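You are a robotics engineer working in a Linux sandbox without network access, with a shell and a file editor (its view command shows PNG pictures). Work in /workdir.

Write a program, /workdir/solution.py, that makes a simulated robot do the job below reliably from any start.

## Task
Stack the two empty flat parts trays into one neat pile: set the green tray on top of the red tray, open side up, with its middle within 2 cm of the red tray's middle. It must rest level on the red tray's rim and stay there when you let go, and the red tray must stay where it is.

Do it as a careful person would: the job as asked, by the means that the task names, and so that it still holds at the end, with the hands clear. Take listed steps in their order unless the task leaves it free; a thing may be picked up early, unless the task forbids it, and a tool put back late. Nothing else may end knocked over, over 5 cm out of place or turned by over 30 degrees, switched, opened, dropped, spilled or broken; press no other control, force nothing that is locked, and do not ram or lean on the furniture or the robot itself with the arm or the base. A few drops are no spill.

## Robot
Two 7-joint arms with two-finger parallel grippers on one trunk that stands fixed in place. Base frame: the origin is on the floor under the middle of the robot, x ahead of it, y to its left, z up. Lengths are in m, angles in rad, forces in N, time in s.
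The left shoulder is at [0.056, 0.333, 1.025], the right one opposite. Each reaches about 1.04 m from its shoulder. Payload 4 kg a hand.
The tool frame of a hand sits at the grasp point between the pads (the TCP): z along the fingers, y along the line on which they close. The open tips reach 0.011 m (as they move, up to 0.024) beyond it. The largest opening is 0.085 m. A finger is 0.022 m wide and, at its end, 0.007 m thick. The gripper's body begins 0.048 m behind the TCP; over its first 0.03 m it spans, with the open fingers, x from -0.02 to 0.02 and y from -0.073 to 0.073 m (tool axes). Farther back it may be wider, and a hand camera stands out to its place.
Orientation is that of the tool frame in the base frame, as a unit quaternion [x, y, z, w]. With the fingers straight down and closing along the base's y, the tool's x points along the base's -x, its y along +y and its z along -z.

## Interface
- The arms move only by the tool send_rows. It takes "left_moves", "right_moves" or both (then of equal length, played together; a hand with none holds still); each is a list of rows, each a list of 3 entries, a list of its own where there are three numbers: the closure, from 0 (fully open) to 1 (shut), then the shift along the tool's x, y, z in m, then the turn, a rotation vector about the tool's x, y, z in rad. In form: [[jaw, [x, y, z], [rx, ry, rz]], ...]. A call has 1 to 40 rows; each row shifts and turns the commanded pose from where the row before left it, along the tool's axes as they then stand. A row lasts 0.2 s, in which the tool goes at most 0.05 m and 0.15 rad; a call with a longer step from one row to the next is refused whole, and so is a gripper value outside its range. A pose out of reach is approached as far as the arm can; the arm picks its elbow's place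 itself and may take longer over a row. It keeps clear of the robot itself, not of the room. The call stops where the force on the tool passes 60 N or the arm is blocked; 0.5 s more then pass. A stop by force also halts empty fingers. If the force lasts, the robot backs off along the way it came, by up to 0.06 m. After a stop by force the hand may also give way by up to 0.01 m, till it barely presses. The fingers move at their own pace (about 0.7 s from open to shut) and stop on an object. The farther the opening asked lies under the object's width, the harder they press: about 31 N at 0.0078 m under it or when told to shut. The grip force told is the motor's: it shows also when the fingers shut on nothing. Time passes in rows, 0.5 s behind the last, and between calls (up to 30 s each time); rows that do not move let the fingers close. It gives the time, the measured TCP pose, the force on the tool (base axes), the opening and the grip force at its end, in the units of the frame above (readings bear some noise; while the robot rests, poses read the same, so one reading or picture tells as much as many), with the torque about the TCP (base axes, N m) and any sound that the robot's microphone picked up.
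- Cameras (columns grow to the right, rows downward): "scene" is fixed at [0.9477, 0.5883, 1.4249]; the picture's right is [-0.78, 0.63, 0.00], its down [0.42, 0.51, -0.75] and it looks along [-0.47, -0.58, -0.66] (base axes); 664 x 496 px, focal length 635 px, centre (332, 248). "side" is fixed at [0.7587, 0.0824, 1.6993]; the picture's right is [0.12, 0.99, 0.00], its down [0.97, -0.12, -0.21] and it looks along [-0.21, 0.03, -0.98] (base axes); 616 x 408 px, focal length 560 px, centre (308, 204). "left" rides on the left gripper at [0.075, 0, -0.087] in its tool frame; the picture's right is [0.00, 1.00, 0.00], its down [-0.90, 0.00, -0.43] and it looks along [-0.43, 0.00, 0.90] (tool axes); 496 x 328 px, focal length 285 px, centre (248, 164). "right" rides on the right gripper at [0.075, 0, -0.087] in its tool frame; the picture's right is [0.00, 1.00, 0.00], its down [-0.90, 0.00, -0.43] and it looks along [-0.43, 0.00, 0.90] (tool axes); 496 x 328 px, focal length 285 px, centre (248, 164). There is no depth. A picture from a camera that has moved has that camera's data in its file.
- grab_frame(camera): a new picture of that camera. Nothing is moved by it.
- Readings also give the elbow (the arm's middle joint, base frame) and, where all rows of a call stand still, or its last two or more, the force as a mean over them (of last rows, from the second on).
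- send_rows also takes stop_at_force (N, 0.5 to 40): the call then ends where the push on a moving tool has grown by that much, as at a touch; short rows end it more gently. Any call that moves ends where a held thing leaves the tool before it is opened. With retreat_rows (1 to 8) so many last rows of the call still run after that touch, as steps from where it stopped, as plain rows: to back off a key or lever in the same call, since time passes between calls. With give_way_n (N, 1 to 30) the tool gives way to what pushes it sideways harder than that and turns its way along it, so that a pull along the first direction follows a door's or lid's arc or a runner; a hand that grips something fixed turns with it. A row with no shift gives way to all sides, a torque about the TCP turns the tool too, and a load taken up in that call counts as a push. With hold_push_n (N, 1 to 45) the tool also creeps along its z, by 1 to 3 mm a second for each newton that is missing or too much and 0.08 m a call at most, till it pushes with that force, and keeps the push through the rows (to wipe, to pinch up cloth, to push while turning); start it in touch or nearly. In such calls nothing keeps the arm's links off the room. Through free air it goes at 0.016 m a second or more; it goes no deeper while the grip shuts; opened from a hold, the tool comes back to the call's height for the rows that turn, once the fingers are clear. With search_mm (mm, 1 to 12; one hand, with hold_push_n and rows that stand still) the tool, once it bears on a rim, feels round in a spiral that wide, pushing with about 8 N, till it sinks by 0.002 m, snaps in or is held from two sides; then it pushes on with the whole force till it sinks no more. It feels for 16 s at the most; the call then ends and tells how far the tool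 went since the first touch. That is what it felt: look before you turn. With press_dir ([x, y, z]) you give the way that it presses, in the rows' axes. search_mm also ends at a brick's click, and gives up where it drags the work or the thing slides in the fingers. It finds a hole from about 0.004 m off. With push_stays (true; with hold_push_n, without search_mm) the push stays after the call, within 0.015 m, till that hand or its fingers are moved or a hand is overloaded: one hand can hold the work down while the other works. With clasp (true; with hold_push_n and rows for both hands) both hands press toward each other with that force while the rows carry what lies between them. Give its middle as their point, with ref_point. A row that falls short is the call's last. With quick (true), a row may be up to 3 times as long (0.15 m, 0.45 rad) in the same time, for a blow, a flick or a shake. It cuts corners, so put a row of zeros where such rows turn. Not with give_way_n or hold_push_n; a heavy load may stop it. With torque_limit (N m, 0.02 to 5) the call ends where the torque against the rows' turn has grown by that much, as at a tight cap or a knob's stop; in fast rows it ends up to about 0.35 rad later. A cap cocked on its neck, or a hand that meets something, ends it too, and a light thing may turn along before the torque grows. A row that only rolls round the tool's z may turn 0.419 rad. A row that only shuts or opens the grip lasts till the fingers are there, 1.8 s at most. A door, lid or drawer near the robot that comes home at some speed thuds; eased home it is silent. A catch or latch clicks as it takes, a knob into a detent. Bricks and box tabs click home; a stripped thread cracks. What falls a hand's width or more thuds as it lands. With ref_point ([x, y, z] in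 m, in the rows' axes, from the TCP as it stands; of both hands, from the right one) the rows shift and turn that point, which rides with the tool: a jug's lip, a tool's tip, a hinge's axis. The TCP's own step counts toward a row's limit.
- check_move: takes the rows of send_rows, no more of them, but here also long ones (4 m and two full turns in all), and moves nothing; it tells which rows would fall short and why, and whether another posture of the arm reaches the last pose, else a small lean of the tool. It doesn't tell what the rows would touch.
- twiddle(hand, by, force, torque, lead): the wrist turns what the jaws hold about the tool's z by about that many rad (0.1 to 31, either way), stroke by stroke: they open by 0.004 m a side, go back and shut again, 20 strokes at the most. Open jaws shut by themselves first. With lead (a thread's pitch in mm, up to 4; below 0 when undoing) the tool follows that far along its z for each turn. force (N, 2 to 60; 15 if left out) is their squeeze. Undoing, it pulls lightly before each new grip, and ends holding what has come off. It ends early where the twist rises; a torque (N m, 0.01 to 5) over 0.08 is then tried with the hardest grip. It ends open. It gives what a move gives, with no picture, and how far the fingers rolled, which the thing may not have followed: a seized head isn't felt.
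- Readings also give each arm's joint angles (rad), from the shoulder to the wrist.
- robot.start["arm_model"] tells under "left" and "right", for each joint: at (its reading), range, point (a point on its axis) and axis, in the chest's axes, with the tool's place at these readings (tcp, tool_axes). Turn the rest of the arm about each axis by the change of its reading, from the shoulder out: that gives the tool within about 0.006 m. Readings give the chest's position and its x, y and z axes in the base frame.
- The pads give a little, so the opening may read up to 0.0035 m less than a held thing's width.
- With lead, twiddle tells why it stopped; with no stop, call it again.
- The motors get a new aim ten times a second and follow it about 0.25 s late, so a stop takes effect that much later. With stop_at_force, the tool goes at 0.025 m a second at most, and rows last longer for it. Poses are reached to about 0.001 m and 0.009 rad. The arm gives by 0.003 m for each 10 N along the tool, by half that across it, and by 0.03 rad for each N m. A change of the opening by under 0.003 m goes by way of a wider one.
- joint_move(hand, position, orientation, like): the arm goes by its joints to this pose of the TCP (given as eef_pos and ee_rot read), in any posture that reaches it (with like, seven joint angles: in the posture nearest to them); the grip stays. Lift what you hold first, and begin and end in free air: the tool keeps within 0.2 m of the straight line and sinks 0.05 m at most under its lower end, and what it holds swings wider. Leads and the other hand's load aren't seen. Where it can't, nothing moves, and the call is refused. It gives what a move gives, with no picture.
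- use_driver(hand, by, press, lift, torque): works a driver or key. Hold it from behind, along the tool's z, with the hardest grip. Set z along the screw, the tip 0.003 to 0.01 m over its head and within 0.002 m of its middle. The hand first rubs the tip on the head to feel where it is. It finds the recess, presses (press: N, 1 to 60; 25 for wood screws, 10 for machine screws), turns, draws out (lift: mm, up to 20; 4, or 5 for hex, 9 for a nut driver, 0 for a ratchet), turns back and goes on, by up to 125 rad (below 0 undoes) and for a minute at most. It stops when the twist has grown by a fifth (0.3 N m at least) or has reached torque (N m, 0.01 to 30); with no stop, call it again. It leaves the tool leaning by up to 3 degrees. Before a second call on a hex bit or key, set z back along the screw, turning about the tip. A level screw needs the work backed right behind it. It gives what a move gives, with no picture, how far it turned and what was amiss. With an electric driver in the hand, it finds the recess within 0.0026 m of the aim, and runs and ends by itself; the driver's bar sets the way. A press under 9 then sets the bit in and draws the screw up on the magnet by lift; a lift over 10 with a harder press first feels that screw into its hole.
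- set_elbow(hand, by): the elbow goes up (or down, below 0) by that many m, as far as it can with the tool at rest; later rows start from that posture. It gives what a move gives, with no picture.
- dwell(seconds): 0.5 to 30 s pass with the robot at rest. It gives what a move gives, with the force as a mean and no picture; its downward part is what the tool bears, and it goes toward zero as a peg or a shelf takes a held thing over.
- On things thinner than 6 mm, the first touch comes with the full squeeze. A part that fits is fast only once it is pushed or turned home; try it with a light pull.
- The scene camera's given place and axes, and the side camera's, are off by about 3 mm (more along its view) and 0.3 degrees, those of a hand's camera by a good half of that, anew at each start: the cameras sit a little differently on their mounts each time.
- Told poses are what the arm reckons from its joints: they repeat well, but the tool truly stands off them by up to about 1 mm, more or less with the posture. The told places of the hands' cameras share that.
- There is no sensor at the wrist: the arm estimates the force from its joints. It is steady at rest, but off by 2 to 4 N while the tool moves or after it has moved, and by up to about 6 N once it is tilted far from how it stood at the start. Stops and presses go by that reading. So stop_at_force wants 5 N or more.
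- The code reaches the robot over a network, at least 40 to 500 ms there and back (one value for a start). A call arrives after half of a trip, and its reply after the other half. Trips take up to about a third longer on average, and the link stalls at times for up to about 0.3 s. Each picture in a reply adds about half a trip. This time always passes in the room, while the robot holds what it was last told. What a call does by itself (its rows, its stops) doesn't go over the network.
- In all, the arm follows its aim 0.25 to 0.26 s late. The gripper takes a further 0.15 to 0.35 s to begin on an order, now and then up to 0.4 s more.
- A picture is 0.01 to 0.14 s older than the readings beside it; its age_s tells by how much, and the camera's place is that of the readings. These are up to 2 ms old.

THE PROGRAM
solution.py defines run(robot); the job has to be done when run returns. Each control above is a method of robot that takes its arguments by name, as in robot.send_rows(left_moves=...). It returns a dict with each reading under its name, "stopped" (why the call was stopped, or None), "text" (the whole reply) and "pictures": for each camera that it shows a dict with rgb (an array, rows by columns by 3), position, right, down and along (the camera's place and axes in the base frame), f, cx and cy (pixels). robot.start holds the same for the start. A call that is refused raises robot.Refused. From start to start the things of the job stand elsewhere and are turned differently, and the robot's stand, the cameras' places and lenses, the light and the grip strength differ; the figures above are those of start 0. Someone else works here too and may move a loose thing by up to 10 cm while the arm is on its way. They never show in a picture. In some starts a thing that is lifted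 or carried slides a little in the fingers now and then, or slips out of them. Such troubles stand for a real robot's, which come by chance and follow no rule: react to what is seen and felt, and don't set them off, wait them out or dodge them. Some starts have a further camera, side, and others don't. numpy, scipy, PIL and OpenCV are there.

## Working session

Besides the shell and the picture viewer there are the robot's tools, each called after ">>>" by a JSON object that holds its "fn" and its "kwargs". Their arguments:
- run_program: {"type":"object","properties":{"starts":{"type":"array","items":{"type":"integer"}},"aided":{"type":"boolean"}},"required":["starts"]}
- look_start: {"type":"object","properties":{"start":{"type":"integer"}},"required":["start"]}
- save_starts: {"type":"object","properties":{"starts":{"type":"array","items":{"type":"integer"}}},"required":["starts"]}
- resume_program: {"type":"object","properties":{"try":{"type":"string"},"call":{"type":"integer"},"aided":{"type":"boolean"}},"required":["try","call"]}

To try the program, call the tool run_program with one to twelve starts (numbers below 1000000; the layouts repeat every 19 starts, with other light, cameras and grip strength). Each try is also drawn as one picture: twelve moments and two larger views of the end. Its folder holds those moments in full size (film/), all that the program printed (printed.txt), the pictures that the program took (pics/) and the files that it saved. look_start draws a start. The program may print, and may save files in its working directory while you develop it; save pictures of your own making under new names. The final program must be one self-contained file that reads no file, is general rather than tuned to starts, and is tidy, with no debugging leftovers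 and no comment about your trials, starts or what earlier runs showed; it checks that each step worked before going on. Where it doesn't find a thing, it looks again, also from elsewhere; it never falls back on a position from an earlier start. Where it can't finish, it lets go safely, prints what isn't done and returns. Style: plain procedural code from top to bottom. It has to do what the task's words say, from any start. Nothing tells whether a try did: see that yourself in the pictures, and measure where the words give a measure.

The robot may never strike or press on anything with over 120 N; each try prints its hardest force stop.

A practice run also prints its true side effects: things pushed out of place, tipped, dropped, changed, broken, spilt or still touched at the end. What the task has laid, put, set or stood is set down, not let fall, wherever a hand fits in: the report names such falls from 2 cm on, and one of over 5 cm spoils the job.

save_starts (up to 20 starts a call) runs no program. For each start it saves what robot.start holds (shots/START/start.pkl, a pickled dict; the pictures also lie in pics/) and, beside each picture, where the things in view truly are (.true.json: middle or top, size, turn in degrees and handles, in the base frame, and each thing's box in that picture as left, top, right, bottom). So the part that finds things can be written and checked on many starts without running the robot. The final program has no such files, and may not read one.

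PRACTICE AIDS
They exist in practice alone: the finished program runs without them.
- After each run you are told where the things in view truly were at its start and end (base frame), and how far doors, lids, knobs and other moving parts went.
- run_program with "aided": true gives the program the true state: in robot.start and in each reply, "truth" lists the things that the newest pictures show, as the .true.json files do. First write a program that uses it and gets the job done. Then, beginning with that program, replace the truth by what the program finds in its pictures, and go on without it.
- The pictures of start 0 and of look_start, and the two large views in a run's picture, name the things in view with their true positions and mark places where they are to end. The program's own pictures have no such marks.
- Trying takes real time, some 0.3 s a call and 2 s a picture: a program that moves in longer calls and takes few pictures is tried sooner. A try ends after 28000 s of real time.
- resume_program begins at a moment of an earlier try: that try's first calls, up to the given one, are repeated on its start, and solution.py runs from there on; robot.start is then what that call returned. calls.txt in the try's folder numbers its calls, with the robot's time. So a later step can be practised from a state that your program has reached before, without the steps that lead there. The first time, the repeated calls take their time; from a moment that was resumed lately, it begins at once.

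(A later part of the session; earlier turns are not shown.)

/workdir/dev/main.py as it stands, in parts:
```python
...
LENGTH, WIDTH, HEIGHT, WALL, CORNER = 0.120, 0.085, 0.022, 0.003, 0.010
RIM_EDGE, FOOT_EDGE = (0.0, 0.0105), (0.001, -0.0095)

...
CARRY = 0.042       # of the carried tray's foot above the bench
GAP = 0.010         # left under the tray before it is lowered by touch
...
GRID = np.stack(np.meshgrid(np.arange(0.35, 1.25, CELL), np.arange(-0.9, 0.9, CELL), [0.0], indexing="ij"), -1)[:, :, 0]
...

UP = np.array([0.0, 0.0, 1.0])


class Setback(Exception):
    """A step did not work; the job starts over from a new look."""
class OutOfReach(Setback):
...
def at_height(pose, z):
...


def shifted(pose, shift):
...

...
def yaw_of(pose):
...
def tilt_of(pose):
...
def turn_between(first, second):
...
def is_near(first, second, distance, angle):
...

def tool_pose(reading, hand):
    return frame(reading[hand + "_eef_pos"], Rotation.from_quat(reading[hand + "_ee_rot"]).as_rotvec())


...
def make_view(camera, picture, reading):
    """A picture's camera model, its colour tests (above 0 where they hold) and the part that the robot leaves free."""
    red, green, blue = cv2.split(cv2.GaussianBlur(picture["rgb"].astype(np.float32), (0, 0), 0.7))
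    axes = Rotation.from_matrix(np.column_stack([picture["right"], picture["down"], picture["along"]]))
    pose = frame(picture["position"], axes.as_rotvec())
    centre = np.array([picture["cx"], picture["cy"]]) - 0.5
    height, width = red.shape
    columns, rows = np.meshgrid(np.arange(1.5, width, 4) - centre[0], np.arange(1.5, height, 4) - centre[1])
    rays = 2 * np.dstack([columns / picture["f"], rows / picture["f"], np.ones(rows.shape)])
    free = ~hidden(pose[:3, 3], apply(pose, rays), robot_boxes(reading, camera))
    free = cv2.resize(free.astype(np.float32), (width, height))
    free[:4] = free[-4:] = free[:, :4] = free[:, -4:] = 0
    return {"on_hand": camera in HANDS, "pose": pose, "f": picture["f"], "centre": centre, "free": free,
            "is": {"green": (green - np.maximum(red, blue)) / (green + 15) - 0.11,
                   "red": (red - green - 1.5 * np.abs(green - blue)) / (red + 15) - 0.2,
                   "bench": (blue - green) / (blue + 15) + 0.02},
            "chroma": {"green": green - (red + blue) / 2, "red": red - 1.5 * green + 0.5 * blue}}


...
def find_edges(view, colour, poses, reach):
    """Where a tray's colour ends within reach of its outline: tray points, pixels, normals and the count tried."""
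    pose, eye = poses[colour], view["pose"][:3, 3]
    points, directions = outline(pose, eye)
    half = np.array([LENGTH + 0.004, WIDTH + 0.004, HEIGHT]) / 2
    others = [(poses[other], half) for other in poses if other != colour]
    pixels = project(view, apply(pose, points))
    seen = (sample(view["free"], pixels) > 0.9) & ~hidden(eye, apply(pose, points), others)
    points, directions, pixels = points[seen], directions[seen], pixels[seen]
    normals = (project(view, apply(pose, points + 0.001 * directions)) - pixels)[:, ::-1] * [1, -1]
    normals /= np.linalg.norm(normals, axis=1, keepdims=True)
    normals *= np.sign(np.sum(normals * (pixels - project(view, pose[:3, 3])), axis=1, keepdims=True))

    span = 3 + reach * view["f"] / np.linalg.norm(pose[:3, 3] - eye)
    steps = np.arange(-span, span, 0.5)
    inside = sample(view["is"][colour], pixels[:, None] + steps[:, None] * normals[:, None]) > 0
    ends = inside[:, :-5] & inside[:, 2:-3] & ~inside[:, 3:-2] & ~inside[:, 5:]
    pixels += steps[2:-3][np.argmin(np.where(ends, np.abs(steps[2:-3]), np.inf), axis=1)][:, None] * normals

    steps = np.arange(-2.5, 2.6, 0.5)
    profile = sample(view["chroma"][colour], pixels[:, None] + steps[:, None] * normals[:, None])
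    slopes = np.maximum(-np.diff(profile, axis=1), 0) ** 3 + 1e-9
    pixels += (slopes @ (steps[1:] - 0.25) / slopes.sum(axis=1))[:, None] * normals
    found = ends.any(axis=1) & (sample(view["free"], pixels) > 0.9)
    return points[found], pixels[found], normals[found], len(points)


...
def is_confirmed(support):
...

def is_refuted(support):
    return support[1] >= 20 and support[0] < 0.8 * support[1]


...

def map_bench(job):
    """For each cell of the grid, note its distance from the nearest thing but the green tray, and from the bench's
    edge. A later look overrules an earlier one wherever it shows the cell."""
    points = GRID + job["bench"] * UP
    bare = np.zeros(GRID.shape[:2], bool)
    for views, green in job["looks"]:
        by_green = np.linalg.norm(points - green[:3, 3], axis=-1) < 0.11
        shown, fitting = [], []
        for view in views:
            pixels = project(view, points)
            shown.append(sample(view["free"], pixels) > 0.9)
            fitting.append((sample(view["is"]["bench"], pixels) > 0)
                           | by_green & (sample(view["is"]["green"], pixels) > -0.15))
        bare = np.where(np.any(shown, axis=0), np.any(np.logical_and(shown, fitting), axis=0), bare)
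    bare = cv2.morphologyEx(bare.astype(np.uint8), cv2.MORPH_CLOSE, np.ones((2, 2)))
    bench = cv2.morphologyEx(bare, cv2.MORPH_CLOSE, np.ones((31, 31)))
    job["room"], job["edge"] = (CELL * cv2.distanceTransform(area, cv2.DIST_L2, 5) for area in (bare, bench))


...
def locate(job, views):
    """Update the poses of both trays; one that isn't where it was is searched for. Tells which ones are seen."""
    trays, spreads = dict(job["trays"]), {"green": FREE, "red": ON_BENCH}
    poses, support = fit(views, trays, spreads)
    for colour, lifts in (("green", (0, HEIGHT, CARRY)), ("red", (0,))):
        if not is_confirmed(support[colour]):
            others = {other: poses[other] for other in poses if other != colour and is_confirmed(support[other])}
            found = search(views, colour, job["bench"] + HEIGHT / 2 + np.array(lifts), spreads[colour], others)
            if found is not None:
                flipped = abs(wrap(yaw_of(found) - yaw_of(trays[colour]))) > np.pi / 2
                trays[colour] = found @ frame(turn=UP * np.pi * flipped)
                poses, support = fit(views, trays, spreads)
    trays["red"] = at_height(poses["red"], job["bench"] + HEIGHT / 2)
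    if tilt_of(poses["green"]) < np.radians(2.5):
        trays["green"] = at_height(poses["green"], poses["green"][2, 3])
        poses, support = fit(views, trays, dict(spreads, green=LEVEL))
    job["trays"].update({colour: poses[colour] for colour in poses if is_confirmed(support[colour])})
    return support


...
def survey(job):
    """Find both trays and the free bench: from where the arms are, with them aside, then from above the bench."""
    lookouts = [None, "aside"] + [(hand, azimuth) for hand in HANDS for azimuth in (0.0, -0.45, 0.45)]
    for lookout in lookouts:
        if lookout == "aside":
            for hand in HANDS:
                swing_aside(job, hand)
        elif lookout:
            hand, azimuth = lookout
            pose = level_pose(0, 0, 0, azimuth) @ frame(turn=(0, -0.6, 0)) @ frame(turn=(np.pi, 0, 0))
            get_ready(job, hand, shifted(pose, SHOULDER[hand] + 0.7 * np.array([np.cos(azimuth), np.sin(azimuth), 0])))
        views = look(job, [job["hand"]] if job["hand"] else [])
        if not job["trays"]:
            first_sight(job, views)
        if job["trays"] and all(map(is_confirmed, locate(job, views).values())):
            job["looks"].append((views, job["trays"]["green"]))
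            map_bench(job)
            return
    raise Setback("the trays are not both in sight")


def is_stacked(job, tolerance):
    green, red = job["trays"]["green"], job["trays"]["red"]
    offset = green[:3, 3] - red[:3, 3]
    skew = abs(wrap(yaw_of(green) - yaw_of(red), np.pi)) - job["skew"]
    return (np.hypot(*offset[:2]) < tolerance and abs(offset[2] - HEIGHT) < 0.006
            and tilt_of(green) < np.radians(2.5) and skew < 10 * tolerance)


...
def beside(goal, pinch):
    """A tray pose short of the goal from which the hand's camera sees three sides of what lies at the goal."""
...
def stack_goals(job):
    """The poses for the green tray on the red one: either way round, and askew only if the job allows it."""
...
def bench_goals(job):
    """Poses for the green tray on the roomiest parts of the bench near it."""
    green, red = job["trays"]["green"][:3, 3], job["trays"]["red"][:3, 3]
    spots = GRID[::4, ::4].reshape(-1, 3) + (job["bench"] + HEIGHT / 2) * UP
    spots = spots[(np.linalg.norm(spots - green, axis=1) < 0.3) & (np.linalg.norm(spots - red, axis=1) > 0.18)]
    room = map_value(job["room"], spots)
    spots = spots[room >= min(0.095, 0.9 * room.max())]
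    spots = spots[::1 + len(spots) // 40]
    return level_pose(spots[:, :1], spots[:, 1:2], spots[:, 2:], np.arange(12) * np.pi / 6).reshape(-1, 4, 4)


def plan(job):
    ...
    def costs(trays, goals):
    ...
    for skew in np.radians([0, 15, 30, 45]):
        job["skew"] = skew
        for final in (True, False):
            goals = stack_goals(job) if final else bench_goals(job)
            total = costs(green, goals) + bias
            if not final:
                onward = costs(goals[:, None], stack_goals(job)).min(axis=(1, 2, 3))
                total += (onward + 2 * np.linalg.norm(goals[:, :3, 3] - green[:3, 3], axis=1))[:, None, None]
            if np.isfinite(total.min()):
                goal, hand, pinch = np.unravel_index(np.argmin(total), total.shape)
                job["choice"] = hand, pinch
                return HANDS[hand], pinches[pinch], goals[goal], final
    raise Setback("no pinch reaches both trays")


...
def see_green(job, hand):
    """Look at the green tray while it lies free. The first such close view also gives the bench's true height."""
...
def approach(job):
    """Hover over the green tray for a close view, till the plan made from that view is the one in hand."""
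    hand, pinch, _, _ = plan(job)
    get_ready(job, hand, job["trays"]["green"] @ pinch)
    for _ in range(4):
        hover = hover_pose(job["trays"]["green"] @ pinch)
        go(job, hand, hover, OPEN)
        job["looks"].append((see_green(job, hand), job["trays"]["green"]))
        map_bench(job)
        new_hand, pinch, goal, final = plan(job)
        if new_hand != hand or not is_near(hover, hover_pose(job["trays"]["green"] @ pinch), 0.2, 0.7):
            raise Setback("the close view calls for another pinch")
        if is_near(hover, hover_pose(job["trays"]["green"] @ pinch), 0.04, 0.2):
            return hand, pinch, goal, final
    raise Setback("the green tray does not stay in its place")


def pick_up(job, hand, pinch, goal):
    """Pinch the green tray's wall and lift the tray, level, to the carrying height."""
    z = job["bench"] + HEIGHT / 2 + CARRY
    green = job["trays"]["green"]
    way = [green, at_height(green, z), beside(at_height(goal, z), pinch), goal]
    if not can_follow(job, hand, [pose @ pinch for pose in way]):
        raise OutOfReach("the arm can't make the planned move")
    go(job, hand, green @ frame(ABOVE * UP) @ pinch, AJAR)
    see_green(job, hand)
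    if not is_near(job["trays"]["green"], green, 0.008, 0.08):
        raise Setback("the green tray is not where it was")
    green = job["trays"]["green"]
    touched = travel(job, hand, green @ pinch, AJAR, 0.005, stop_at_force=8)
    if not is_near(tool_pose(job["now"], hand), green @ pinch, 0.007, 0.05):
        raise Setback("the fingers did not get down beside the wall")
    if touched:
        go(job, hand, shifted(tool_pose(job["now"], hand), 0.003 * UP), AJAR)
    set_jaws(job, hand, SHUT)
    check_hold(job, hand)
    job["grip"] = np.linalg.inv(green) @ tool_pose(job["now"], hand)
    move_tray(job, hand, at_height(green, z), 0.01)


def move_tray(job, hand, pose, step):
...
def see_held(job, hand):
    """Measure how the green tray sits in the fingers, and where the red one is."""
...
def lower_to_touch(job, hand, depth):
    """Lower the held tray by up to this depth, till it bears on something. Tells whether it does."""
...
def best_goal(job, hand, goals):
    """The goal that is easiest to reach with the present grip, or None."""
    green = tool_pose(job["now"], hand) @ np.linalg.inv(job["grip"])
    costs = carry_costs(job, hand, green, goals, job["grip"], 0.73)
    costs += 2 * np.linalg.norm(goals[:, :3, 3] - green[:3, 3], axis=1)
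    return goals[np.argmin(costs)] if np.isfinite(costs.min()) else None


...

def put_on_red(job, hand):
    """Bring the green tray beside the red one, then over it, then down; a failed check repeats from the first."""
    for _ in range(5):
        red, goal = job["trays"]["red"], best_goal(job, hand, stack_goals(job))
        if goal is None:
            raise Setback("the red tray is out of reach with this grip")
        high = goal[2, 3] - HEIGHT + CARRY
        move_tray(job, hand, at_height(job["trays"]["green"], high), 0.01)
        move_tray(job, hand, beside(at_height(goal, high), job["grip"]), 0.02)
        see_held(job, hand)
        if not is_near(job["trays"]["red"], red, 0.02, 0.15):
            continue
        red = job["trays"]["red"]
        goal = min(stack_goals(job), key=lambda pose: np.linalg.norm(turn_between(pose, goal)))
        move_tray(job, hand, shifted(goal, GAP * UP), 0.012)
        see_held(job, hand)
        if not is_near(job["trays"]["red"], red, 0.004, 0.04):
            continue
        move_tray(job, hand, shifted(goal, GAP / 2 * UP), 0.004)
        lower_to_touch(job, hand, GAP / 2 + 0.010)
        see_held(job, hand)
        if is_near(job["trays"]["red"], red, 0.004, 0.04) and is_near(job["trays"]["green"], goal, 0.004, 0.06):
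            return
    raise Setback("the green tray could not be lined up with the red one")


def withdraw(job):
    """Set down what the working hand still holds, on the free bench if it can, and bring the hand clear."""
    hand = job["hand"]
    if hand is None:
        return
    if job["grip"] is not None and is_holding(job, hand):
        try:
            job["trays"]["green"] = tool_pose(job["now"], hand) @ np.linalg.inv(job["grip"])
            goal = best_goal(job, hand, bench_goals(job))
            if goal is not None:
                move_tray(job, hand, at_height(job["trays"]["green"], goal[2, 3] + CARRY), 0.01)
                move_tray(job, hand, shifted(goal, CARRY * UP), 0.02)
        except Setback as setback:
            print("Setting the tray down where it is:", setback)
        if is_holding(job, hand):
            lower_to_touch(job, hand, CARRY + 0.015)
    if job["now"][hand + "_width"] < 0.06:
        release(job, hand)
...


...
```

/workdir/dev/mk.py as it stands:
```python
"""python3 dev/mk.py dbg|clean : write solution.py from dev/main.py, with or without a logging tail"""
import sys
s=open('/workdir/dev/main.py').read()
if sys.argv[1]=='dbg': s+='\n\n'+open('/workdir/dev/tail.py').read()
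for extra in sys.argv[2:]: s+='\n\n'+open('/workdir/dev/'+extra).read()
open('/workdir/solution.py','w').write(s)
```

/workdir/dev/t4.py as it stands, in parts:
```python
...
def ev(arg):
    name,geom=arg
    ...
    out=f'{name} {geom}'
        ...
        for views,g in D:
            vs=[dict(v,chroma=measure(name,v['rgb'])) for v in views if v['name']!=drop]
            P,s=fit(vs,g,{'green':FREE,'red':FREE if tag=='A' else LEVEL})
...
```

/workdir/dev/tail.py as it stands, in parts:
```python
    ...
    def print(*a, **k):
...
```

```bash
cd /workdir && export OMP_NUM_THREADS=1 OPENBLAS_NUM_THREADS=1; python3 dev/t4.py "[(('lin',.7,.4),g) for g in [(0,1,1,2),(0,1,.5,2.5)]]"; python3 - <<'E'
s=open('dev/main.py').read()
def rep(a,b):
    global s
    assert s.count(a)==1,(s.count(a),a)
    s=s.replace(a,b)
rep("RIM_EDGE, FOOT_EDGE = (0.0, 0.0105), (0.001, -0.0095)","RIM_EDGE, FOOT_EDGE = (0.0, 0.010), (0.001, -0.009)")
rep('''    """A picture's camera model, its colour tests (above 0 where they hold) and the part that the robot leaves free."""
''','''    """A picture's camera model, the part that the robot leaves free, its colour tests (above 0 where they hold)
    and, for each tray, a purity that is near 0 on it in light or shade and falls beyond its edge."""
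''')
rep('''            "chroma": {"green": green - (red + blue) / 2, "red": red - 1.5 * green + 0.5 * blue}}
''','''            "purity": {"green": np.minimum(0.7 * green - blue, 0.65 * green - red),
                       "red": np.minimum(0.4 * red - blue, 0.45 * red - green)}}
''')
rep('view["chroma"][colour]','view["purity"][colour]')
rep('''    half = np.array([LENGTH + 0.004, WIDTH + 0.004, HEIGHT]) / 2
''','''    pixel_size = np.linalg.norm(pose[:3, 3] - eye) / view["f"]
    half = np.array([LENGTH / 2 + 4 * pixel_size, WIDTH / 2 + 4 * pixel_size, HEIGHT / 2])
''')
rep('''    span = 3 + reach * view["f"] / np.linalg.norm(pose[:3, 3] - eye)
    steps = np.arange(-span, span, 0.5)
''','''    steps = np.arange(-3 - reach / pixel_size, 3 + reach / pixel_size, 0.5)
''')
rep('''def is_refuted(support):
    return support[1] >= 20 and support[0] < 0.8 * support[1]
''','''def is_refuted(support):
    return support[1] >= 20 and support[0] < 0.5 * support[1]
''')
rep('''        if not is_confirmed(support[colour]):
            others =''','''        if not is_confirmed(support[colour]) and (colour == "green" or support[colour][1] >= 20):
            others =''')
rep('''    if tilt_of(poses["green"]) < np.radians(2.5):
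        trays["green"]''','''    if tilt_of(poses["green"]) < (LEAST_TILT_LYING if job["grip"] is None else LEAST_TILT_HELD):
        trays["green"]''')
rep('''
UP = np.array''','''
# A smaller tilt of the green tray than this is taken for level; lying on a rim by one end tilts it far more.
LEAST_TILT_LYING, LEAST_TILT_HELD = np.radians(6), np.radians(3)

UP = np.array''')
rep('''        if job["trays"] and all(map(is_confirmed, locate(job, views).values())):
            job["looks"].append((views, job["trays"]["green"]))
            map_bench(job)
            return
''','''        if job["trays"]:
            support = locate(job, views)
            if is_confirmed(support["green"]) and not is_refuted(support["red"]):
                map_bench(job, views)
                return
''')
rep('''def map_bench(job):
''','''def map_bench(job, new_views):
''')
rep('''    points = GRID + job["bench"] * UP
''','''    job["looks"].append((new_views, job["trays"]["green"]))
    points = GRID + job["bench"] * UP
''')
rep('''        job["looks"].append((see_green(job, hand), job["trays"]["green"]))
        map_bench(job)
''','''        map_bench(job, see_green(job, hand))
''')
rep('''    return (np.hypot(*offset[:2]) < tolerance and abs(offset[2] - HEIGHT) < 0.006
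            and tilt_of(green) < np.radians(2.5) and skew < 10 * tolerance)
''','''    return (np.hypot(*offset[:2]) < tolerance and abs(offset[2] - HEIGHT) < 0.007
            and tilt_of(green) < LEAST_TILT_HELD and skew < 10 * tolerance)
''')
rep('''    spots = spots[room >= min(0.095, 0.9 * room.max())]
''','''    spots = spots[room >= np.clip(0.9 * room.max(initial=0), 0.07, 0.095)]
''')
rep('''            if np.isfinite(total.min()):
''','''            if np.isfinite(total).any():
''')
rep('''if np.isfinite(costs.min()) else None''','''if np.isfinite(costs).any() else None''')
a=s.index('def put_on_red(');b=s.index('def withdraw(')
s=s[:a]+'''def put_on_red(job, hand):
    """Bring the green tray beside the red one, then over it, then down; a failed check repeats from the first."""
    for tolerance in (0.004, 0.005, 0.006, 0.007, 0.008):
        red, goal = job["trays"]["red"], best_goal(job, hand, stack_goals(job))
        if goal is None:
            raise Setback("the red tray is out of reach with this grip")
        high = goal[2, 3] - HEIGHT + CARRY
        move_tray(job, hand, at_height(job["trays"]["green"], high), 0.01)
        move_tray(job, hand, beside(at_height(goal, high), job["grip"]), 0.02)
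        see_held(job, hand)
        if not is_in_place(job["trays"]["red"], red, 0.02):
            continue
        red = job["trays"]["red"]
        goal = min(stack_goals(job), key=lambda pose: np.linalg.norm(turn_between(pose, goal)))
        move_tray(job, hand, shifted(goal, GAP * UP), 0.012)
        see_held(job, hand)
        if not is_in_place(job["trays"]["red"], red, tolerance):
            continue
        move_tray(job, hand, shifted(goal, GAP / 2 * UP), 0.004)
        lower_to_touch(job, hand, GAP / 2 + 0.010)
        see_held(job, hand)
        if is_in_place(job["trays"]["red"], red, tolerance) and is_in_place(job["trays"]["green"], goal, tolerance):
            return
    raise Setback("the green tray could not be lined up with the red one")


'''+s[b:]
rep('''def tool_pose(''','''def is_in_place(tray, place, tolerance):
    """Whether a tray is within the tolerance of a place; its height, which is seen less well, counts half."""
    return (np.linalg.norm((tray - place)[:3, 3] * [1, 1, 0.5]) < tolerance
            and np.linalg.norm(turn_between(tray, place)) < 12 * tolerance)


def tool_pose(''')
rep('''    if not is_near(job["trays"]["green"], green, 0.008, 0.08):
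''','''    if not is_in_place(job["trays"]["green"], green, 0.008):
''')
open('dev/main.py','w').write(s)
E
sed -i 's/chroma=measure/purity=measure/' dev/t4.py
cat > dev/t5.py <<'E'
import sys,pickle; sys.path.insert(0,'dev')
from main import *
def f(p): return "[%.4f %.4f %.4f yaw %.1f tilt %.1f]" % (*p[:3, 3], np.degrees(yaw_of(p)), np.degrees(tilt_of(p)))
rec=pickle.load(open(f'runs/{sys.argv[1]}/rec.pkl','rb'))
drop=sys.argv[3] if len(sys.argv)>3 else ''
for k in eval(sys.argv[2]):
    r=rec[k]
    if 'before' not in r: continue
    held=min(r['now']['left_width'],r['now']['right_width'])<0.01
    job={'trays':dict(r['before']),'bench':r['bench'],'grip':1 if held else None,'skew':0}
    s=locate(job,[make_view(c,p,r['now']) for c,p in r['pics'] if c!=drop])
    print(k,held,f(job['trays']['green']),s['green'],f(job['trays']['red']),s['red'],is_stacked(job,.007))
E
python3 dev/t5.py 004_start19 "range(22)"; python3 dev/t5.py 004_start19 "range(22)" side
```

```text
('lin', 0.7, 0.4) (0, 1, 0.5, 2.5) | A tilt 1.15 max 4.0 z -2.0±2.0 sup 0.98 | B tilt 0.96 max 2.4 z 1.3±2.4 sup 0.99 | B-side tilt 0.95 max 2.4 z 1.3±2.4 sup 0.99
('lin', 0.7, 0.4) (0, 1, 1, 2) | A tilt 1.23 max 3.8 z -1.3±2.2 sup 0.98 | B tilt 0.97 max 2.3 z 1.5±2.5 sup 0.99 | B-side tilt 0.91 max 1.7 z 1.5±2.5 sup 0.99
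0 False [0.7288 -0.0194 0.8199 yaw 114.9 tilt 0.0] [204. 204.] [0.7207 0.2907 0.8183 yaw 3.3 tilt 0.0] [204. 204.] False
1 False [0.7294 -0.0155 0.8100 yaw 114.9 tilt 0.0] [286. 286.] [0.7228 0.2951 0.8159 yaw 3.5 tilt 0.0] [204. 204.] False
2 False [0.7299 -0.0149 0.8093 yaw 114.9 tilt 0.0] [212. 212.] [0.7221 0.2969 0.8096 yaw 3.3 tilt 0.0] [204. 204.] False
3 False [0.7296 -0.0146 0.8084 yaw 115.0 tilt 0.0] [285. 285.] [0.7219 0.2973 0.8096 yaw 3.3 tilt 0.0] [204. 204.] False
4 False [0.7299 -0.0151 0.8093 yaw 114.9 tilt 0.0] [279. 279.] [0.7220 0.2967 0.8097 yaw 3.4 tilt 0.0] [204. 204.] False
5 False [0.7302 -0.0151 0.8089 yaw 114.9 tilt 0.0] [214. 214.] [0.7224 0.2967 0.8095 yaw 3.3 tilt 0.0] [204. 204.] False
6 True [0.7307 -0.0161 0.8587 yaw 114.9 tilt 0.0] [162. 162.] [0.7223 0.2969 0.8093 yaw 3.4 tilt 0.0] [204. 204.] False
7 True [0.7132 0.3414 0.8512 yaw -176.7 tilt 0.0] [98. 99.] [0.7216 0.2948 0.8087 yaw 3.5 tilt 0.0] [106. 106.] False
8 True [0.7212 0.2947 0.8412 yaw -176.1 tilt 0.0] [94. 94.] [0.7216 0.2951 0.8084 yaw 3.4 tilt 0.0] [0. 0.] False
9 True [0.7215 0.2956 0.8322 yaw -176.5 tilt 0.0] [87. 87.] [0.7221 0.2931 0.8099 yaw 4.0 tilt 0.0] [0. 0.] True
10 False [0.7899 0.4582 0.8108 yaw 179.7 tilt 0.0] [182. 182.] [0.7212 0.2946 0.8096 yaw 3.4 tilt 0.0] [306. 306.] False
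11 False [0.7908 0.4589 0.8099 yaw 179.5 tilt 0.0] [185. 185.] [0.7211 0.2948 0.8091 yaw 3.5 tilt 0.0] [264. 265.] False
12 False [0.7907 0.4596 0.8095 yaw 179.6 tilt 0.0] [96. 99.] [0.7209 0.2953 0.8091 yaw 3.4 tilt 0.0] [231. 231.] False
13 True [0.7906 0.4585 0.8490 yaw 179.7 tilt 0.0] [66. 66.] [0.7210 0.2953 0.8089 yaw 3.4 tilt 0.0] [232. 232.] False
14 True [0.7114 0.3398 0.8519 yaw -177.0 tilt 0.0] [102. 103.] [0.7217 0.2952 0.8091 yaw 3.5 tilt 0.0] [108. 108.] False
15 True [0.7216 0.2951 0.8417 yaw -176.8 tilt 0.0] [102. 102.] [0.7216 0.2954 0.8086 yaw 3.4 tilt 0.0] [0. 0.] False
16 True [0.7224 0.2949 0.8310 yaw -176.3 tilt 0.0] [89. 89.] [0.7221 0.2934 0.8100 yaw 4.1 tilt 0.0] [0. 0.] True
17 False [0.7221 0.2947 0.8313 yaw -176.4 tilt 0.0] [237. 238.] [0.7216 0.2921 0.8100 yaw 3.9 tilt 0.0] [0. 0.] True
18 False [0.7218 0.2942 0.8317 yaw -176.4 tilt 0.0] [306. 306.] [0.7216 0.2921 0.8100 yaw 3.9 tilt 0.0] [0. 0.] True
19 False [0.7205 0.2926 0.8325 yaw -176.5 tilt 0.0] [204. 204.] [0.7216 0.2921 0.8100 yaw 3.9 tilt 0.0] [0. 0.] True
20 False [0.7216 0.2960 0.8327 yaw -176.6 tilt 0.0] [259. 260.] [0.7209 0.2951 0.8100 yaw 3.8 tilt 0.0] [30. 30.] True
21 False [0.7215 0.2962 0.8369 yaw -176.5 tilt 0.0] [268. 268.] [0.7211 0.2918 0.8100 yaw 3.7 tilt 0.0] [0. 0.] True
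0 False [0.7296 -0.0164 0.8238 yaw 114.9 tilt 0.0] [102. 102.] [0.7203 0.2917 0.8184 yaw 3.3 tilt 0.0] [102. 102.] False
1 False [0.7296 -0.0154 0.8094 yaw 115.0 tilt 0.0] [201. 201.] [0.7239 0.2968 0.8173 yaw 3.5 tilt 0.0] [102. 102.] False
2 False [0.7299 -0.0149 0.8093 yaw 114.9 tilt 0.0] [156. 156.] [0.7223 0.2970 0.8097 yaw 3.3 tilt 0.0] [102. 102.] False
3 False [0.7297 -0.0146 0.8081 yaw 115.0 tilt 0.0] [183. 183.] [0.7222 0.2973 0.8097 yaw 3.3 tilt 0.0] [102. 102.] False
4 False [0.7299 -0.0151 0.8093 yaw 114.9 tilt 0.0] [196. 196.] [0.7220 0.2965 0.8097 yaw 3.4 tilt 0.0] [102. 102.] False
5 False [0.7302 -0.0151 0.8089 yaw 114.8 tilt 0.0] [158. 158.] [0.7227 0.2969 0.8097 yaw 3.3 tilt 0.0] [102. 102.] False
6 True [0.7307 -0.0161 0.8587 yaw 114.9 tilt 0.0] [112. 112.] [0.7224 0.2973 0.8095 yaw 3.3 tilt 0.0] [102. 102.] False
7 True [0.7132 0.3414 0.8512 yaw -176.7 tilt 0.0] [87. 88.] [0.7216 0.2950 0.8093 yaw 3.5 tilt 0.0] [62. 62.] False
8 True [0.7212 0.2947 0.8412 yaw -176.1 tilt 0.0] [85. 85.] [0.7216 0.2951 0.8084 yaw 3.4 tilt 0.0] [0. 0.] False
9 True [0.7215 0.2956 0.8322 yaw -176.5 tilt 0.0] [87. 87.] [0.7221 0.2931 0.8099 yaw 4.0 tilt 0.0] [0. 0.] True
10 False [0.7898 0.4582 0.8110 yaw 179.7 tilt 0.0] [80. 80.] [0.7212 0.2947 0.8099 yaw 3.4 tilt 0.0] [204. 204.] False
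11 False [0.7908 0.4589 0.8098 yaw 179.5 tilt 0.0] [101. 101.] [0.7210 0.2947 0.8089 yaw 3.5 tilt 0.0] [162. 163.] False
12 False [0.7907 0.4596 0.8095 yaw 179.6 tilt 0.0] [68. 68.] [0.7211 0.2957 0.8098 yaw 3.4 tilt 0.0] [129. 129.] False
13 True [0.7906 0.4585 0.8490 yaw 179.7 tilt 0.0] [51. 51.] [0.7213 0.2958 0.8098 yaw 3.4 tilt 0.0] [130. 130.] False
14 True [0.7114 0.3398 0.8519 yaw -177.0 tilt 0.0] [91. 91.] [0.7216 0.2953 0.8094 yaw 3.5 tilt 0.0] [64. 64.] False
15 True [0.7216 0.2951 0.8417 yaw -176.8 tilt 0.0] [94. 94.] [0.7216 0.2954 0.8086 yaw 3.4 tilt 0.0] [0. 0.] False
16 True [0.7224 0.2949 0.8310 yaw -176.3 tilt 0.0] [89. 89.] [0.7221 0.2934 0.8100 yaw 4.1 tilt 0.0] [0. 0.] True
17 False [0.7221 0.2947 0.8313 yaw -176.4 tilt 0.0] [178. 178.] [0.7216 0.2921 0.8100 yaw 3.9 tilt 0.0] [0. 0.] True
18 False [0.7218 0.2942 0.8317 yaw -176.4 tilt 0.0] [204. 204.] [0.7216 0.2921 0.8100 yaw 3.9 tilt 0.0] [0. 0.] True
19 False [0.7192 0.2925 0.8306 yaw -176.5 tilt 0.0] [102. 102.] [0.7216 0.2921 0.8100 yaw 3.9 tilt 0.0] [0. 0.] True
20 False [0.7216 0.2960 0.8328 yaw -176.6 tilt 0.0] [162. 163.] [0.7211 0.2918 0.8100 yaw 3.7 tilt 0.0] [0. 0.] True
21 False [0.7215 0.2963 0.8372 yaw -176.5 tilt 0.0] [166. 166.] [0.7211 0.2918 0.8100 yaw 3.7 tilt 0.0] [0. 0.] True
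```

```bash
cd /workdir && python3 - <<'E'
s=open('dev/main.py').read()
a='''        if not is_confirmed(support[colour]) and (colour == "green" or support[colour][1] >= 20):
'''
assert a in s
s=s.replace(a,'''        if not is_confirmed(support[colour]):
''')
open('dev/main.py','w').write(s)
E
python3 dev/t5.py 004_start19 "[8,9,15,16,17,18,19,21]"; python3 dev/mk.py dbg
```

```text
8 True [0.7212 0.2947 0.8412 yaw -176.1 tilt 0.0] [94. 94.] [0.7216 0.2951 0.8084 yaw 3.4 tilt 0.0] [0. 0.] False
9 True [0.7215 0.2956 0.8322 yaw -176.5 tilt 0.0] [87. 87.] [0.7221 0.2931 0.8099 yaw 4.0 tilt 0.0] [0. 0.] True
15 True [0.7216 0.2951 0.8417 yaw -176.8 tilt 0.0] [102. 102.] [0.7216 0.2954 0.8086 yaw 3.4 tilt 0.0] [0. 0.] False
16 True [0.7224 0.2949 0.8310 yaw -176.3 tilt 0.0] [89. 89.] [0.7221 0.2934 0.8100 yaw 4.1 tilt 0.0] [0. 0.] True
17 False [0.7221 0.2947 0.8313 yaw -176.4 tilt 0.0] [237. 238.] [0.7216 0.2921 0.8100 yaw 3.9 tilt 0.0] [0. 0.] True
18 False [0.7218 0.2942 0.8317 yaw -176.4 tilt 0.0] [306. 306.] [0.7216 0.2921 0.8100 yaw 3.9 tilt 0.0] [0. 0.] True
19 False [0.7205 0.2926 0.8325 yaw -176.5 tilt 0.0] [204. 204.] [0.7216 0.2921 0.8100 yaw 3.9 tilt 0.0] [0. 0.] True
21 False [0.7215 0.2962 0.8369 yaw -176.5 tilt 0.0] [268. 268.] [0.7211 0.2918 0.8100 yaw 3.7 tilt 0.0] [0. 0.] True
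```

>>> {"fn": "run_program", "kwargs": {"starts": [114,116,119,120,123,128,129,132]}}

```text
start 114: the program ran to its end; ended at 68 s after 48 calls; force stops 0; side effects: none; picture: runs/007_start114/film.png
truly, at the start (base frame, m): pass tray middle [0.731, -0.015, 0.811], turned -65.0 degrees; reject tray middle [0.722, 0.297, 0.811], turned 4.0 degrees; arm card middle [0.897, 0.384, 0.804], turned 177.0 degrees; duster middle [0.72, -0.439, 0.804], its own corners [[0.626, -0.364, 0.801], [0.636, -0.534, 0.801], [0.816, -0.52, 0.801], [0.803, -0.357, 0.801]], 95% lying open; micro plug middle [0.878, 0.256, 0.802], turned -93.0 degrees
truly, at the end (base frame, m): pass tray middle [0.722, 0.297, 0.833], turned 4.0 degrees; reject tray middle [0.722, 0.297, 0.811], turned 4.0 degrees; zip bag middle [0.908, 0.268, 0.803], its own corners [[0.862, 0.3, 0.804], [0.858, 0.242, 0.805], [0.952, 0.236, 0.802], [0.956, 0.294, 0.805]], 100% lying open; charging lead middle [0.907, 0.27, 0.801]; USB plug middle [0.918, 0.274, 0.803], turned -124.0 degrees; arm card middle [0.897, 0.384, 0.804], turned 177.0 degrees; duster middle [0.72, -0.439, 0.804], its own corners [[0.626, -0.364, 0.801], [0.636, -0.534, 0.801], [0.816, -0.52, 0.801], [0.803, -0.357, 0.801]], 95% lying open; arm card middle [0.932, 0.125, 0.801], turned -88.0 degrees; white clockwise motor pod middle [0.978, 0.252, 0.816], turned -63.0 degrees; guide cover middle [0.96, 0.39, 0.803], turned to -0.0 degrees (shut 0.0, open 178.0); build guide middle [0.96, 0.39, 0.802], turned -86.0 degrees; black anticlockwise motor pod middle [0.989, 0.316, 0.821], turned 87.0 degrees; parts list middle [0.965, 0.389, 0.8], its own corners [[0.887, 0.437, 0.8], [0.894, 0.33, 0.8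], [1.044, 0.34, 0.8], [1.036, 0.448, 0.8]], 100% lying open; propeller middle [1.001, 0.334, 0.806], turned to 1.3 degrees (shut 0.0, open 360.0); arm card middle [0.991, 0.381, 0.806], turned 180.0 degrees; drone canopy middle [1.018, 0.211, 0.809], turned -90.0 degrees
truly, parts that move: throttle dial turns from 0 (shut) to 120 (open) degrees: 0 at the start, 0 to 0 on the way, 0 at the end; thrust stand switch turns from 0 (shut) to 24 (open) degrees: 0 at the start, 0 to 0 on the way, 0 at the end; charger mode slider slides from 0 (shut) to 32 (open) mm: 0 at the start, 0 to 0 on the way, 0 at the end; top drawer unit drawer slides from 0 (shut) to 355 (open) mm: 0 at the start, 0 to 0 on the way, 0 at the end; guide cover turns from 0 (shut) to 178 (open) degrees: -0 at the start, -0 to -0 on the way, -0 at the end; propeller turns from 0 (shut) to 360 (open) degrees: 1.3 at the start, 1.3 to 1.3 on the way, 1.3 at the end
Done: the green tray rests level on the red tray's rim.

start 116: the program ran to its end; ended at 110 s after 86 calls; force stops 0; side effects: none; picture: runs/007_start116/film.png
truly, at the start (base frame, m): pass tray middle [0.87, -0.212, 0.811], turned -65.0 degrees; reject tray middle [0.838, -0.002, 0.811], turned -124.0 degrees
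truly, at the end (base frame, m): pass tray middle [0.839, -0.002, 0.833], turned -124.0 degrees; reject tray middle [0.838, -0.002, 0.811], turned -124.0 degrees; arm card middle [0.982, 0.025, 0.801], turned -88.0 degrees; zip bag middle [0.958, 0.168, 0.803], its own corners [[0.912, 0.2, 0.804], [0.908, 0.142, 0.805], [1.002, 0.136, 0.802], [1.006, 0.194, 0.805]], 100% lying open; charging lead middle [0.957, 0.17, 0.801]; flight cell middle [0.968, -0.296, 0.804], turned -7.0 degrees; USB plug middle [0.968, 0.174, 0.803], turned -124.0 degrees
truly, parts that move: charger start key slides from 0 (shut) to 2 (open) mm: -0 at the start, -0 to -0 on the way, -0 at the end; charger mode slider slides from 0 (shut) to 32 (open) mm: 0 at the start, 0 to 0 on the way, 0 at the end; top drawer unit drawer slides from 0 (shut) to 355 (open) mm: 0 at the start, 0 to 0 on the way, 0 at the end; propeller turns from 0 (shut) to 360 (open) degrees: 1.3 at the start, 1.3 to 1.3 on the way, 1.3 at the end; guide cover turns from 0 (shut) to 178 (open) degrees: -0 at the start, -0 to -0 on the way, -0 at the end
Done: the green tray rests level on the red tray's rim.

start 119: the program ran to its end; ended at 187 s after 142 calls; force stops 0; side effects: none; picture: runs/007_start119/film.png
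truly, at the start (base frame, m): pass tray middle [0.872, -0.108, 0.811], turned -65.0 degrees; reject tray middle [0.739, 0.284, 0.811], turned -101.0 degrees
truly, at the end (base frame, m): pass tray middle [0.738, 0.285, 0.833], turned 79.0 degrees; reject tray middle [0.739, 0.284, 0.811], turned -101.0 degrees; duster middle [0.82, -0.439, 0.804], its own corners [[0.726, -0.364, 0.801], [0.737, -0.533, 0.801], [0.916, -0.52, 0.801], [0.903, -0.357, 0.801]], 95% lying open; zip bag middle [1.008, 0.268, 0.803], its own corners [[0.962, 0.3, 0.804], [0.958, 0.242, 0.805], [1.052, 0.236, 0.802], [1.056, 0.294, 0.805]], 100% lying open; charging lead middle [1.007, 0.27, 0.801]; USB plug middle [1.018, 0.274, 0.803], turned -124.0 degrees; arm card middle [0.997, 0.384, 0.804], turned 177.0 degrees; arm card middle [1.032, 0.126, 0.801], turned -88.0 degrees
truly, parts that move: top drawer unit drawer slides from 0 (shut) to 355 (open) mm: 0 at the start, 0 to 0 on the way, 0 at the end; propeller turns from 0 (shut) to 360 (open) degrees: 1.3 at the start, 1.3 to 1.3 on the way, 1.3 at the end; guide cover turns from 0 (shut) to 178 (open) degrees: -0 at the start, -0 to -0 on the way, -0 at the end; propeller turns from 0 (shut) to 360 (open) degrees: 0 at the start, 0 to 0 on the way, 0 at the end; propeller turns from 0 (shut) to 360 (open) degrees: 1.3 at the start, 1.3 to 1.3 on the way, 1.3 at the end
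Starting over: the green tray is not between the fingers
Starting over: the green tray is not between the fingers
Starting over: it found no way there; nothing moved
Starting over: the red tray is out of reach with this grip
Done: the green tray rests level on the red tray's rim.

start 120: the program ran to its end; ended at 137 s after 100 calls; force stops 0; side effects: none; picture: runs/007_start120/film.png
truly, at the start (base frame, m): pass tray middle [0.87, 0.002, 0.811], turned -65.0 degrees; reject tray middle [0.732, -0.022, 0.811], turned -1.0 degrees; duster middle [0.77, -0.439, 0.804], its own corners [[0.676, -0.364, 0.801], [0.686, -0.534, 0.801], [0.866, -0.52, 0.801], [0.853, -0.357, 0.801]], 95% lying open
truly, at the end (base frame, m): pass tray middle [0.732, -0.022, 0.833], turned -1.0 degrees; reject tray middle [0.732, -0.022, 0.811], turned -1.0 degrees; duster middle [0.77, -0.439, 0.804], its own corners [[0.676, -0.364, 0.801], [0.686, -0.534, 0.801], [0.866, -0.52, 0.801], [0.853, -0.357, 0.801]], 95% lying open; arm card middle [0.982, 0.125, 0.801], turned -88.0 degrees; micro plug middle [0.928, 0.256, 0.802], turned -93.0 degrees; flight cell middle [0.968, -0.196, 0.804], turned -7.0 degrees; throttle dial middle [1.05, -0.07, 0.852], turned to 0.0 degrees (shut 0.0, open 120.0); zip bag middle [0.958, 0.268, 0.803], its own corners [[0.912, 0.3, 0.804], [0.908, 0.242, 0.805], [1.002, 0.236, 0.802], [1.006, 0.294, 0.805]], 100% lying open; charging lead middle [0.957, 0.27, 0.801]
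truly, parts that move: throttle dial turns from 0 (shut) to 120 (open) degrees: 0 at the start, 0 to 0 on the way, 0 at the end; charger mode slider slides from 0 (shut) to 32 (open) mm: 0 at the start, 0 to 0 on the way, 0 at the end; top drawer unit drawer slides from 0 (shut) to 355 (open) mm: 0 at the start, 0 to 0 on the way, 0 at the end; charger start key slides from 0 (shut) to 2 (open) mm: -0 at the start, -0 to -0 on the way, -0 at the end
Starting over: the green tray is not between the fingers
Done: the green tray rests level on the red tray's rim.

start 123: the program ran to its end; ended at 98 s after 100 calls; force stops 0; side effects: none; picture: runs/007_start123/film.png
truly, at the start (base frame, m): pass tray middle [0.691, -0.325, 0.811], turned -65.0 degrees; reject tray middle [0.676, -0.127, 0.811], turned 151.0 degrees; duster middle [0.72, -0.539, 0.804], its own corners [[0.626, -0.464, 0.801], [0.636, -0.634, 0.801], [0.816, -0.62, 0.801], [0.803, -0.457, 0.801]], 95% lying open
truly, at the end (base frame, m): pass tray middle [0.676, -0.126, 0.833], turned -29.0 degrees; reject tray middle [0.676, -0.127, 0.811], turned 151.0 degrees; flight cell middle [0.918, -0.296, 0.804], turned -7.0 degrees; flight cell middle [0.91, -0.352, 0.804], turned 6.0 degrees; duster middle [0.72, -0.539, 0.804], its own corners [[0.626, -0.464, 0.801], [0.636, -0.634, 0.801], [0.816, -0.62, 0.801], [0.803, -0.457, 0.801]], 95% lying open
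truly, parts that move: charger mode slider slides from 0 (shut) to 32 (open) mm: 0 at the start, 0 to 0 on the way, 0 at the end; charger start key slides from 0 (shut) to 2 (open) mm: -0 at the start, -0 to -0 on the way, -0 at the end; throttle dial turns from 0 (shut) to 120 (open) degrees: 0 at the start, 0 to 0 on the way, 0 at the end; top drawer unit drawer slides from 0 (shut) to 355 (open) mm: 0 at the start, 0 to 0 on the way, 0 at the end
Starting over: the green tray is not between the fingers
Starting over: the green tray is not between the fingers
Done: the green tray rests level on the red tray's rim.

start 128: the program ran to its end; ended at 97 s after 87 calls; force stops 0; side effects: none; picture: runs/007_start128/film.png
truly, at the start (base frame, m): pass tray middle [0.824, -0.171, 0.811], turned -65.0 degrees; reject tray middle [0.83, 0.082, 0.811], turned -114.0 degrees
truly, at the end (base frame, m): pass tray middle [0.829, 0.082, 0.833], turned -114.0 degrees; reject tray middle [0.83, 0.082, 0.811], turned -114.0 degrees; duster middle [0.77, -0.489, 0.804], its own corners [[0.676, -0.414, 0.801], [0.686, -0.584, 0.801], [0.866, -0.57, 0.801], [0.853, -0.407, 0.801]], 95% lying open; micro plug middle [0.928, 0.206, 0.802], turned -93.0 degrees; zip bag middle [0.958, 0.218, 0.803], its own corners [[0.912, 0.25, 0.804], [0.908, 0.192, 0.805], [1.002, 0.186, 0.802], [1.006, 0.244, 0.805]], 100% lying open; charging lead middle [0.957, 0.22, 0.801]; USB plug middle [0.968, 0.224, 0.803], turned -124.0 degrees; arm card middle [0.947, 0.334, 0.804], turned 177.0 degrees; arm card middle [0.982, 0.075, 0.801], turned -88.0 degrees; white clockwise motor pod middle [1.028, 0.202, 0.816], turned -63.0 degrees; guide cover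 middle [1.01, 0.34, 0.803], turned to -0.0 degrees (shut 0.0, open 178.0); black anticlockwise motor pod middle [1.039, 0.266, 0.821], turned 87.0 degrees; build guide middle [1.01, 0.34, 0.802], turned -86.0 degrees; propeller middle [1.051, 0.284, 0.806], turned to 1.3 degrees (shut 0.0, open 360.0)
truly, parts that move: top drawer unit drawer slides from 0 (shut) to 355 (open) mm: 0 at the start, 0 to 0 on the way, 0 at the end; propeller turns from 0 (shut) to 360 (open) degrees: 1.3 at the start, 1.3 to 1.3 on the way, 1.3 at the end; guide cover turns from 0 (shut) to 178 (open) degrees: -0 at the start, -0 to -0 on the way, -0 at the end
Done: the green tray rests level on the red tray's rim.

start 129: the program ran to its end; ended at 146 s after 151 calls; force stops 0; side effects: none; picture: runs/007_start129/film.png
truly, at the start (base frame, m): pass tray middle [0.93, 0.054, 0.811], turned -65.0 degrees; reject tray middle [0.762, 0.173, 0.811], turned -37.0 degrees
truly, at the end (base frame, m): pass tray middle [0.764, 0.173, 0.833], turned -37.0 degrees; reject tray middle [0.762, 0.173, 0.811], turned -37.0 degrees; duster middle [0.82, -0.489, 0.804], its own corners [[0.726, -0.414, 0.801], [0.736, -0.584, 0.801], [0.916, -0.57, 0.801], [0.903, -0.407, 0.801]], 95% lying open; micro plug middle [0.978, 0.206, 0.802], turned -93.0 degrees
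truly, parts that move: propeller turns from 0 (shut) to 360 (open) degrees: 0 at the start, 0 to 0 on the way, 0 at the end; guide cover turns from 0 (shut) to 178 (open) degrees: -0 at the start, -0 to -0 on the way, -0 at the end; propeller turns from 0 (shut) to 360 (open) degrees: 1.3 at the start, 1.3 to 1.3 on the way, 1.3 at the end; throttle dial turns from 0 (shut) to 120 (open) degrees: 0 at the start, 0 to 0 on the way, 0 at the end; thrust stand switch turns from 0 (shut) to 24 (open) degrees: 0 at the start, 0 to 0 on the way, 0 at the end; propeller turns from 0 (shut) to 360 (open) degrees: 0 at the start, 0 to 0 on the way, 0 at the end; propeller turns from 0 (shut) to 360 (open) degrees: 0 at the start, 0 to 0 on the way, 0 at the end
Starting over: the green tray is not between the fingers
Starting over: the green tray is not between the fingers
Starting over: the green tray is not between the fingers
Starting over: the green tray is not between the fingers
Done: the green tray rests level on the red tray's rim.

start 132: the program ran to its end; ended at 53 s after 48 calls; force stops 0; side effects: none; picture: runs/007_start132/film.png
truly, at the start (base frame, m): pass tray middle [0.887, 0.01, 0.811], turned -65.0 degrees; reject tray middle [0.751, -0.055, 0.811], turned 101.0 degrees
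truly, at the end (base frame, m): pass tray middle [0.749, -0.056, 0.833], turned -79.0 degrees; reject tray middle [0.751, -0.055, 0.811], turned 101.0 degrees; micro plug middle [0.928, 0.156, 0.802], turned -93.0 degrees; arm card middle [0.982, 0.025, 0.801], turned -88.0 degrees; zip bag middle [0.958, 0.168, 0.803], its own corners [[0.912, 0.2, 0.804], [0.908, 0.142, 0.805], [1.002, 0.136, 0.802], [1.006, 0.194, 0.805]], 100% lying open; charging lead middle [0.957, 0.17, 0.801]; USB plug middle [0.968, 0.174, 0.803], turned -124.0 degrees
truly, parts that move: throttle dial turns from 0 (shut) to 120 (open) degrees: 0 at the start, 0 to 0 on the way, 0 at the end; propeller turns from 0 (shut) to 360 (open) degrees: 0 at the start, 0 to 0 on the way, 0 at the end; propeller turns from 0 (shut) to 360 (open) degrees: 0 at the start, 0 to 0 on the way, 0 at the end; propeller turns from 0 (shut) to 360 (open) degrees: 1.3 at the start, 1.3 to 1.3 on the way, 1.3 at the end; thrust stand switch turns from 0 (shut) to 24 (open) degrees: 0 at the start, 0 to 0 on the way, 0 at the end; propeller turns from 0 (shut) to 360 (open) degrees: 0 at the start, 0 to 0 on the way, 0 at the end; guide cover turns from 0 (shut) to 178 (open) degrees: -0 at the start, -0 to -0 on the way, -0 at the end
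Done: the green tray rests level on the red tray's rim.
```

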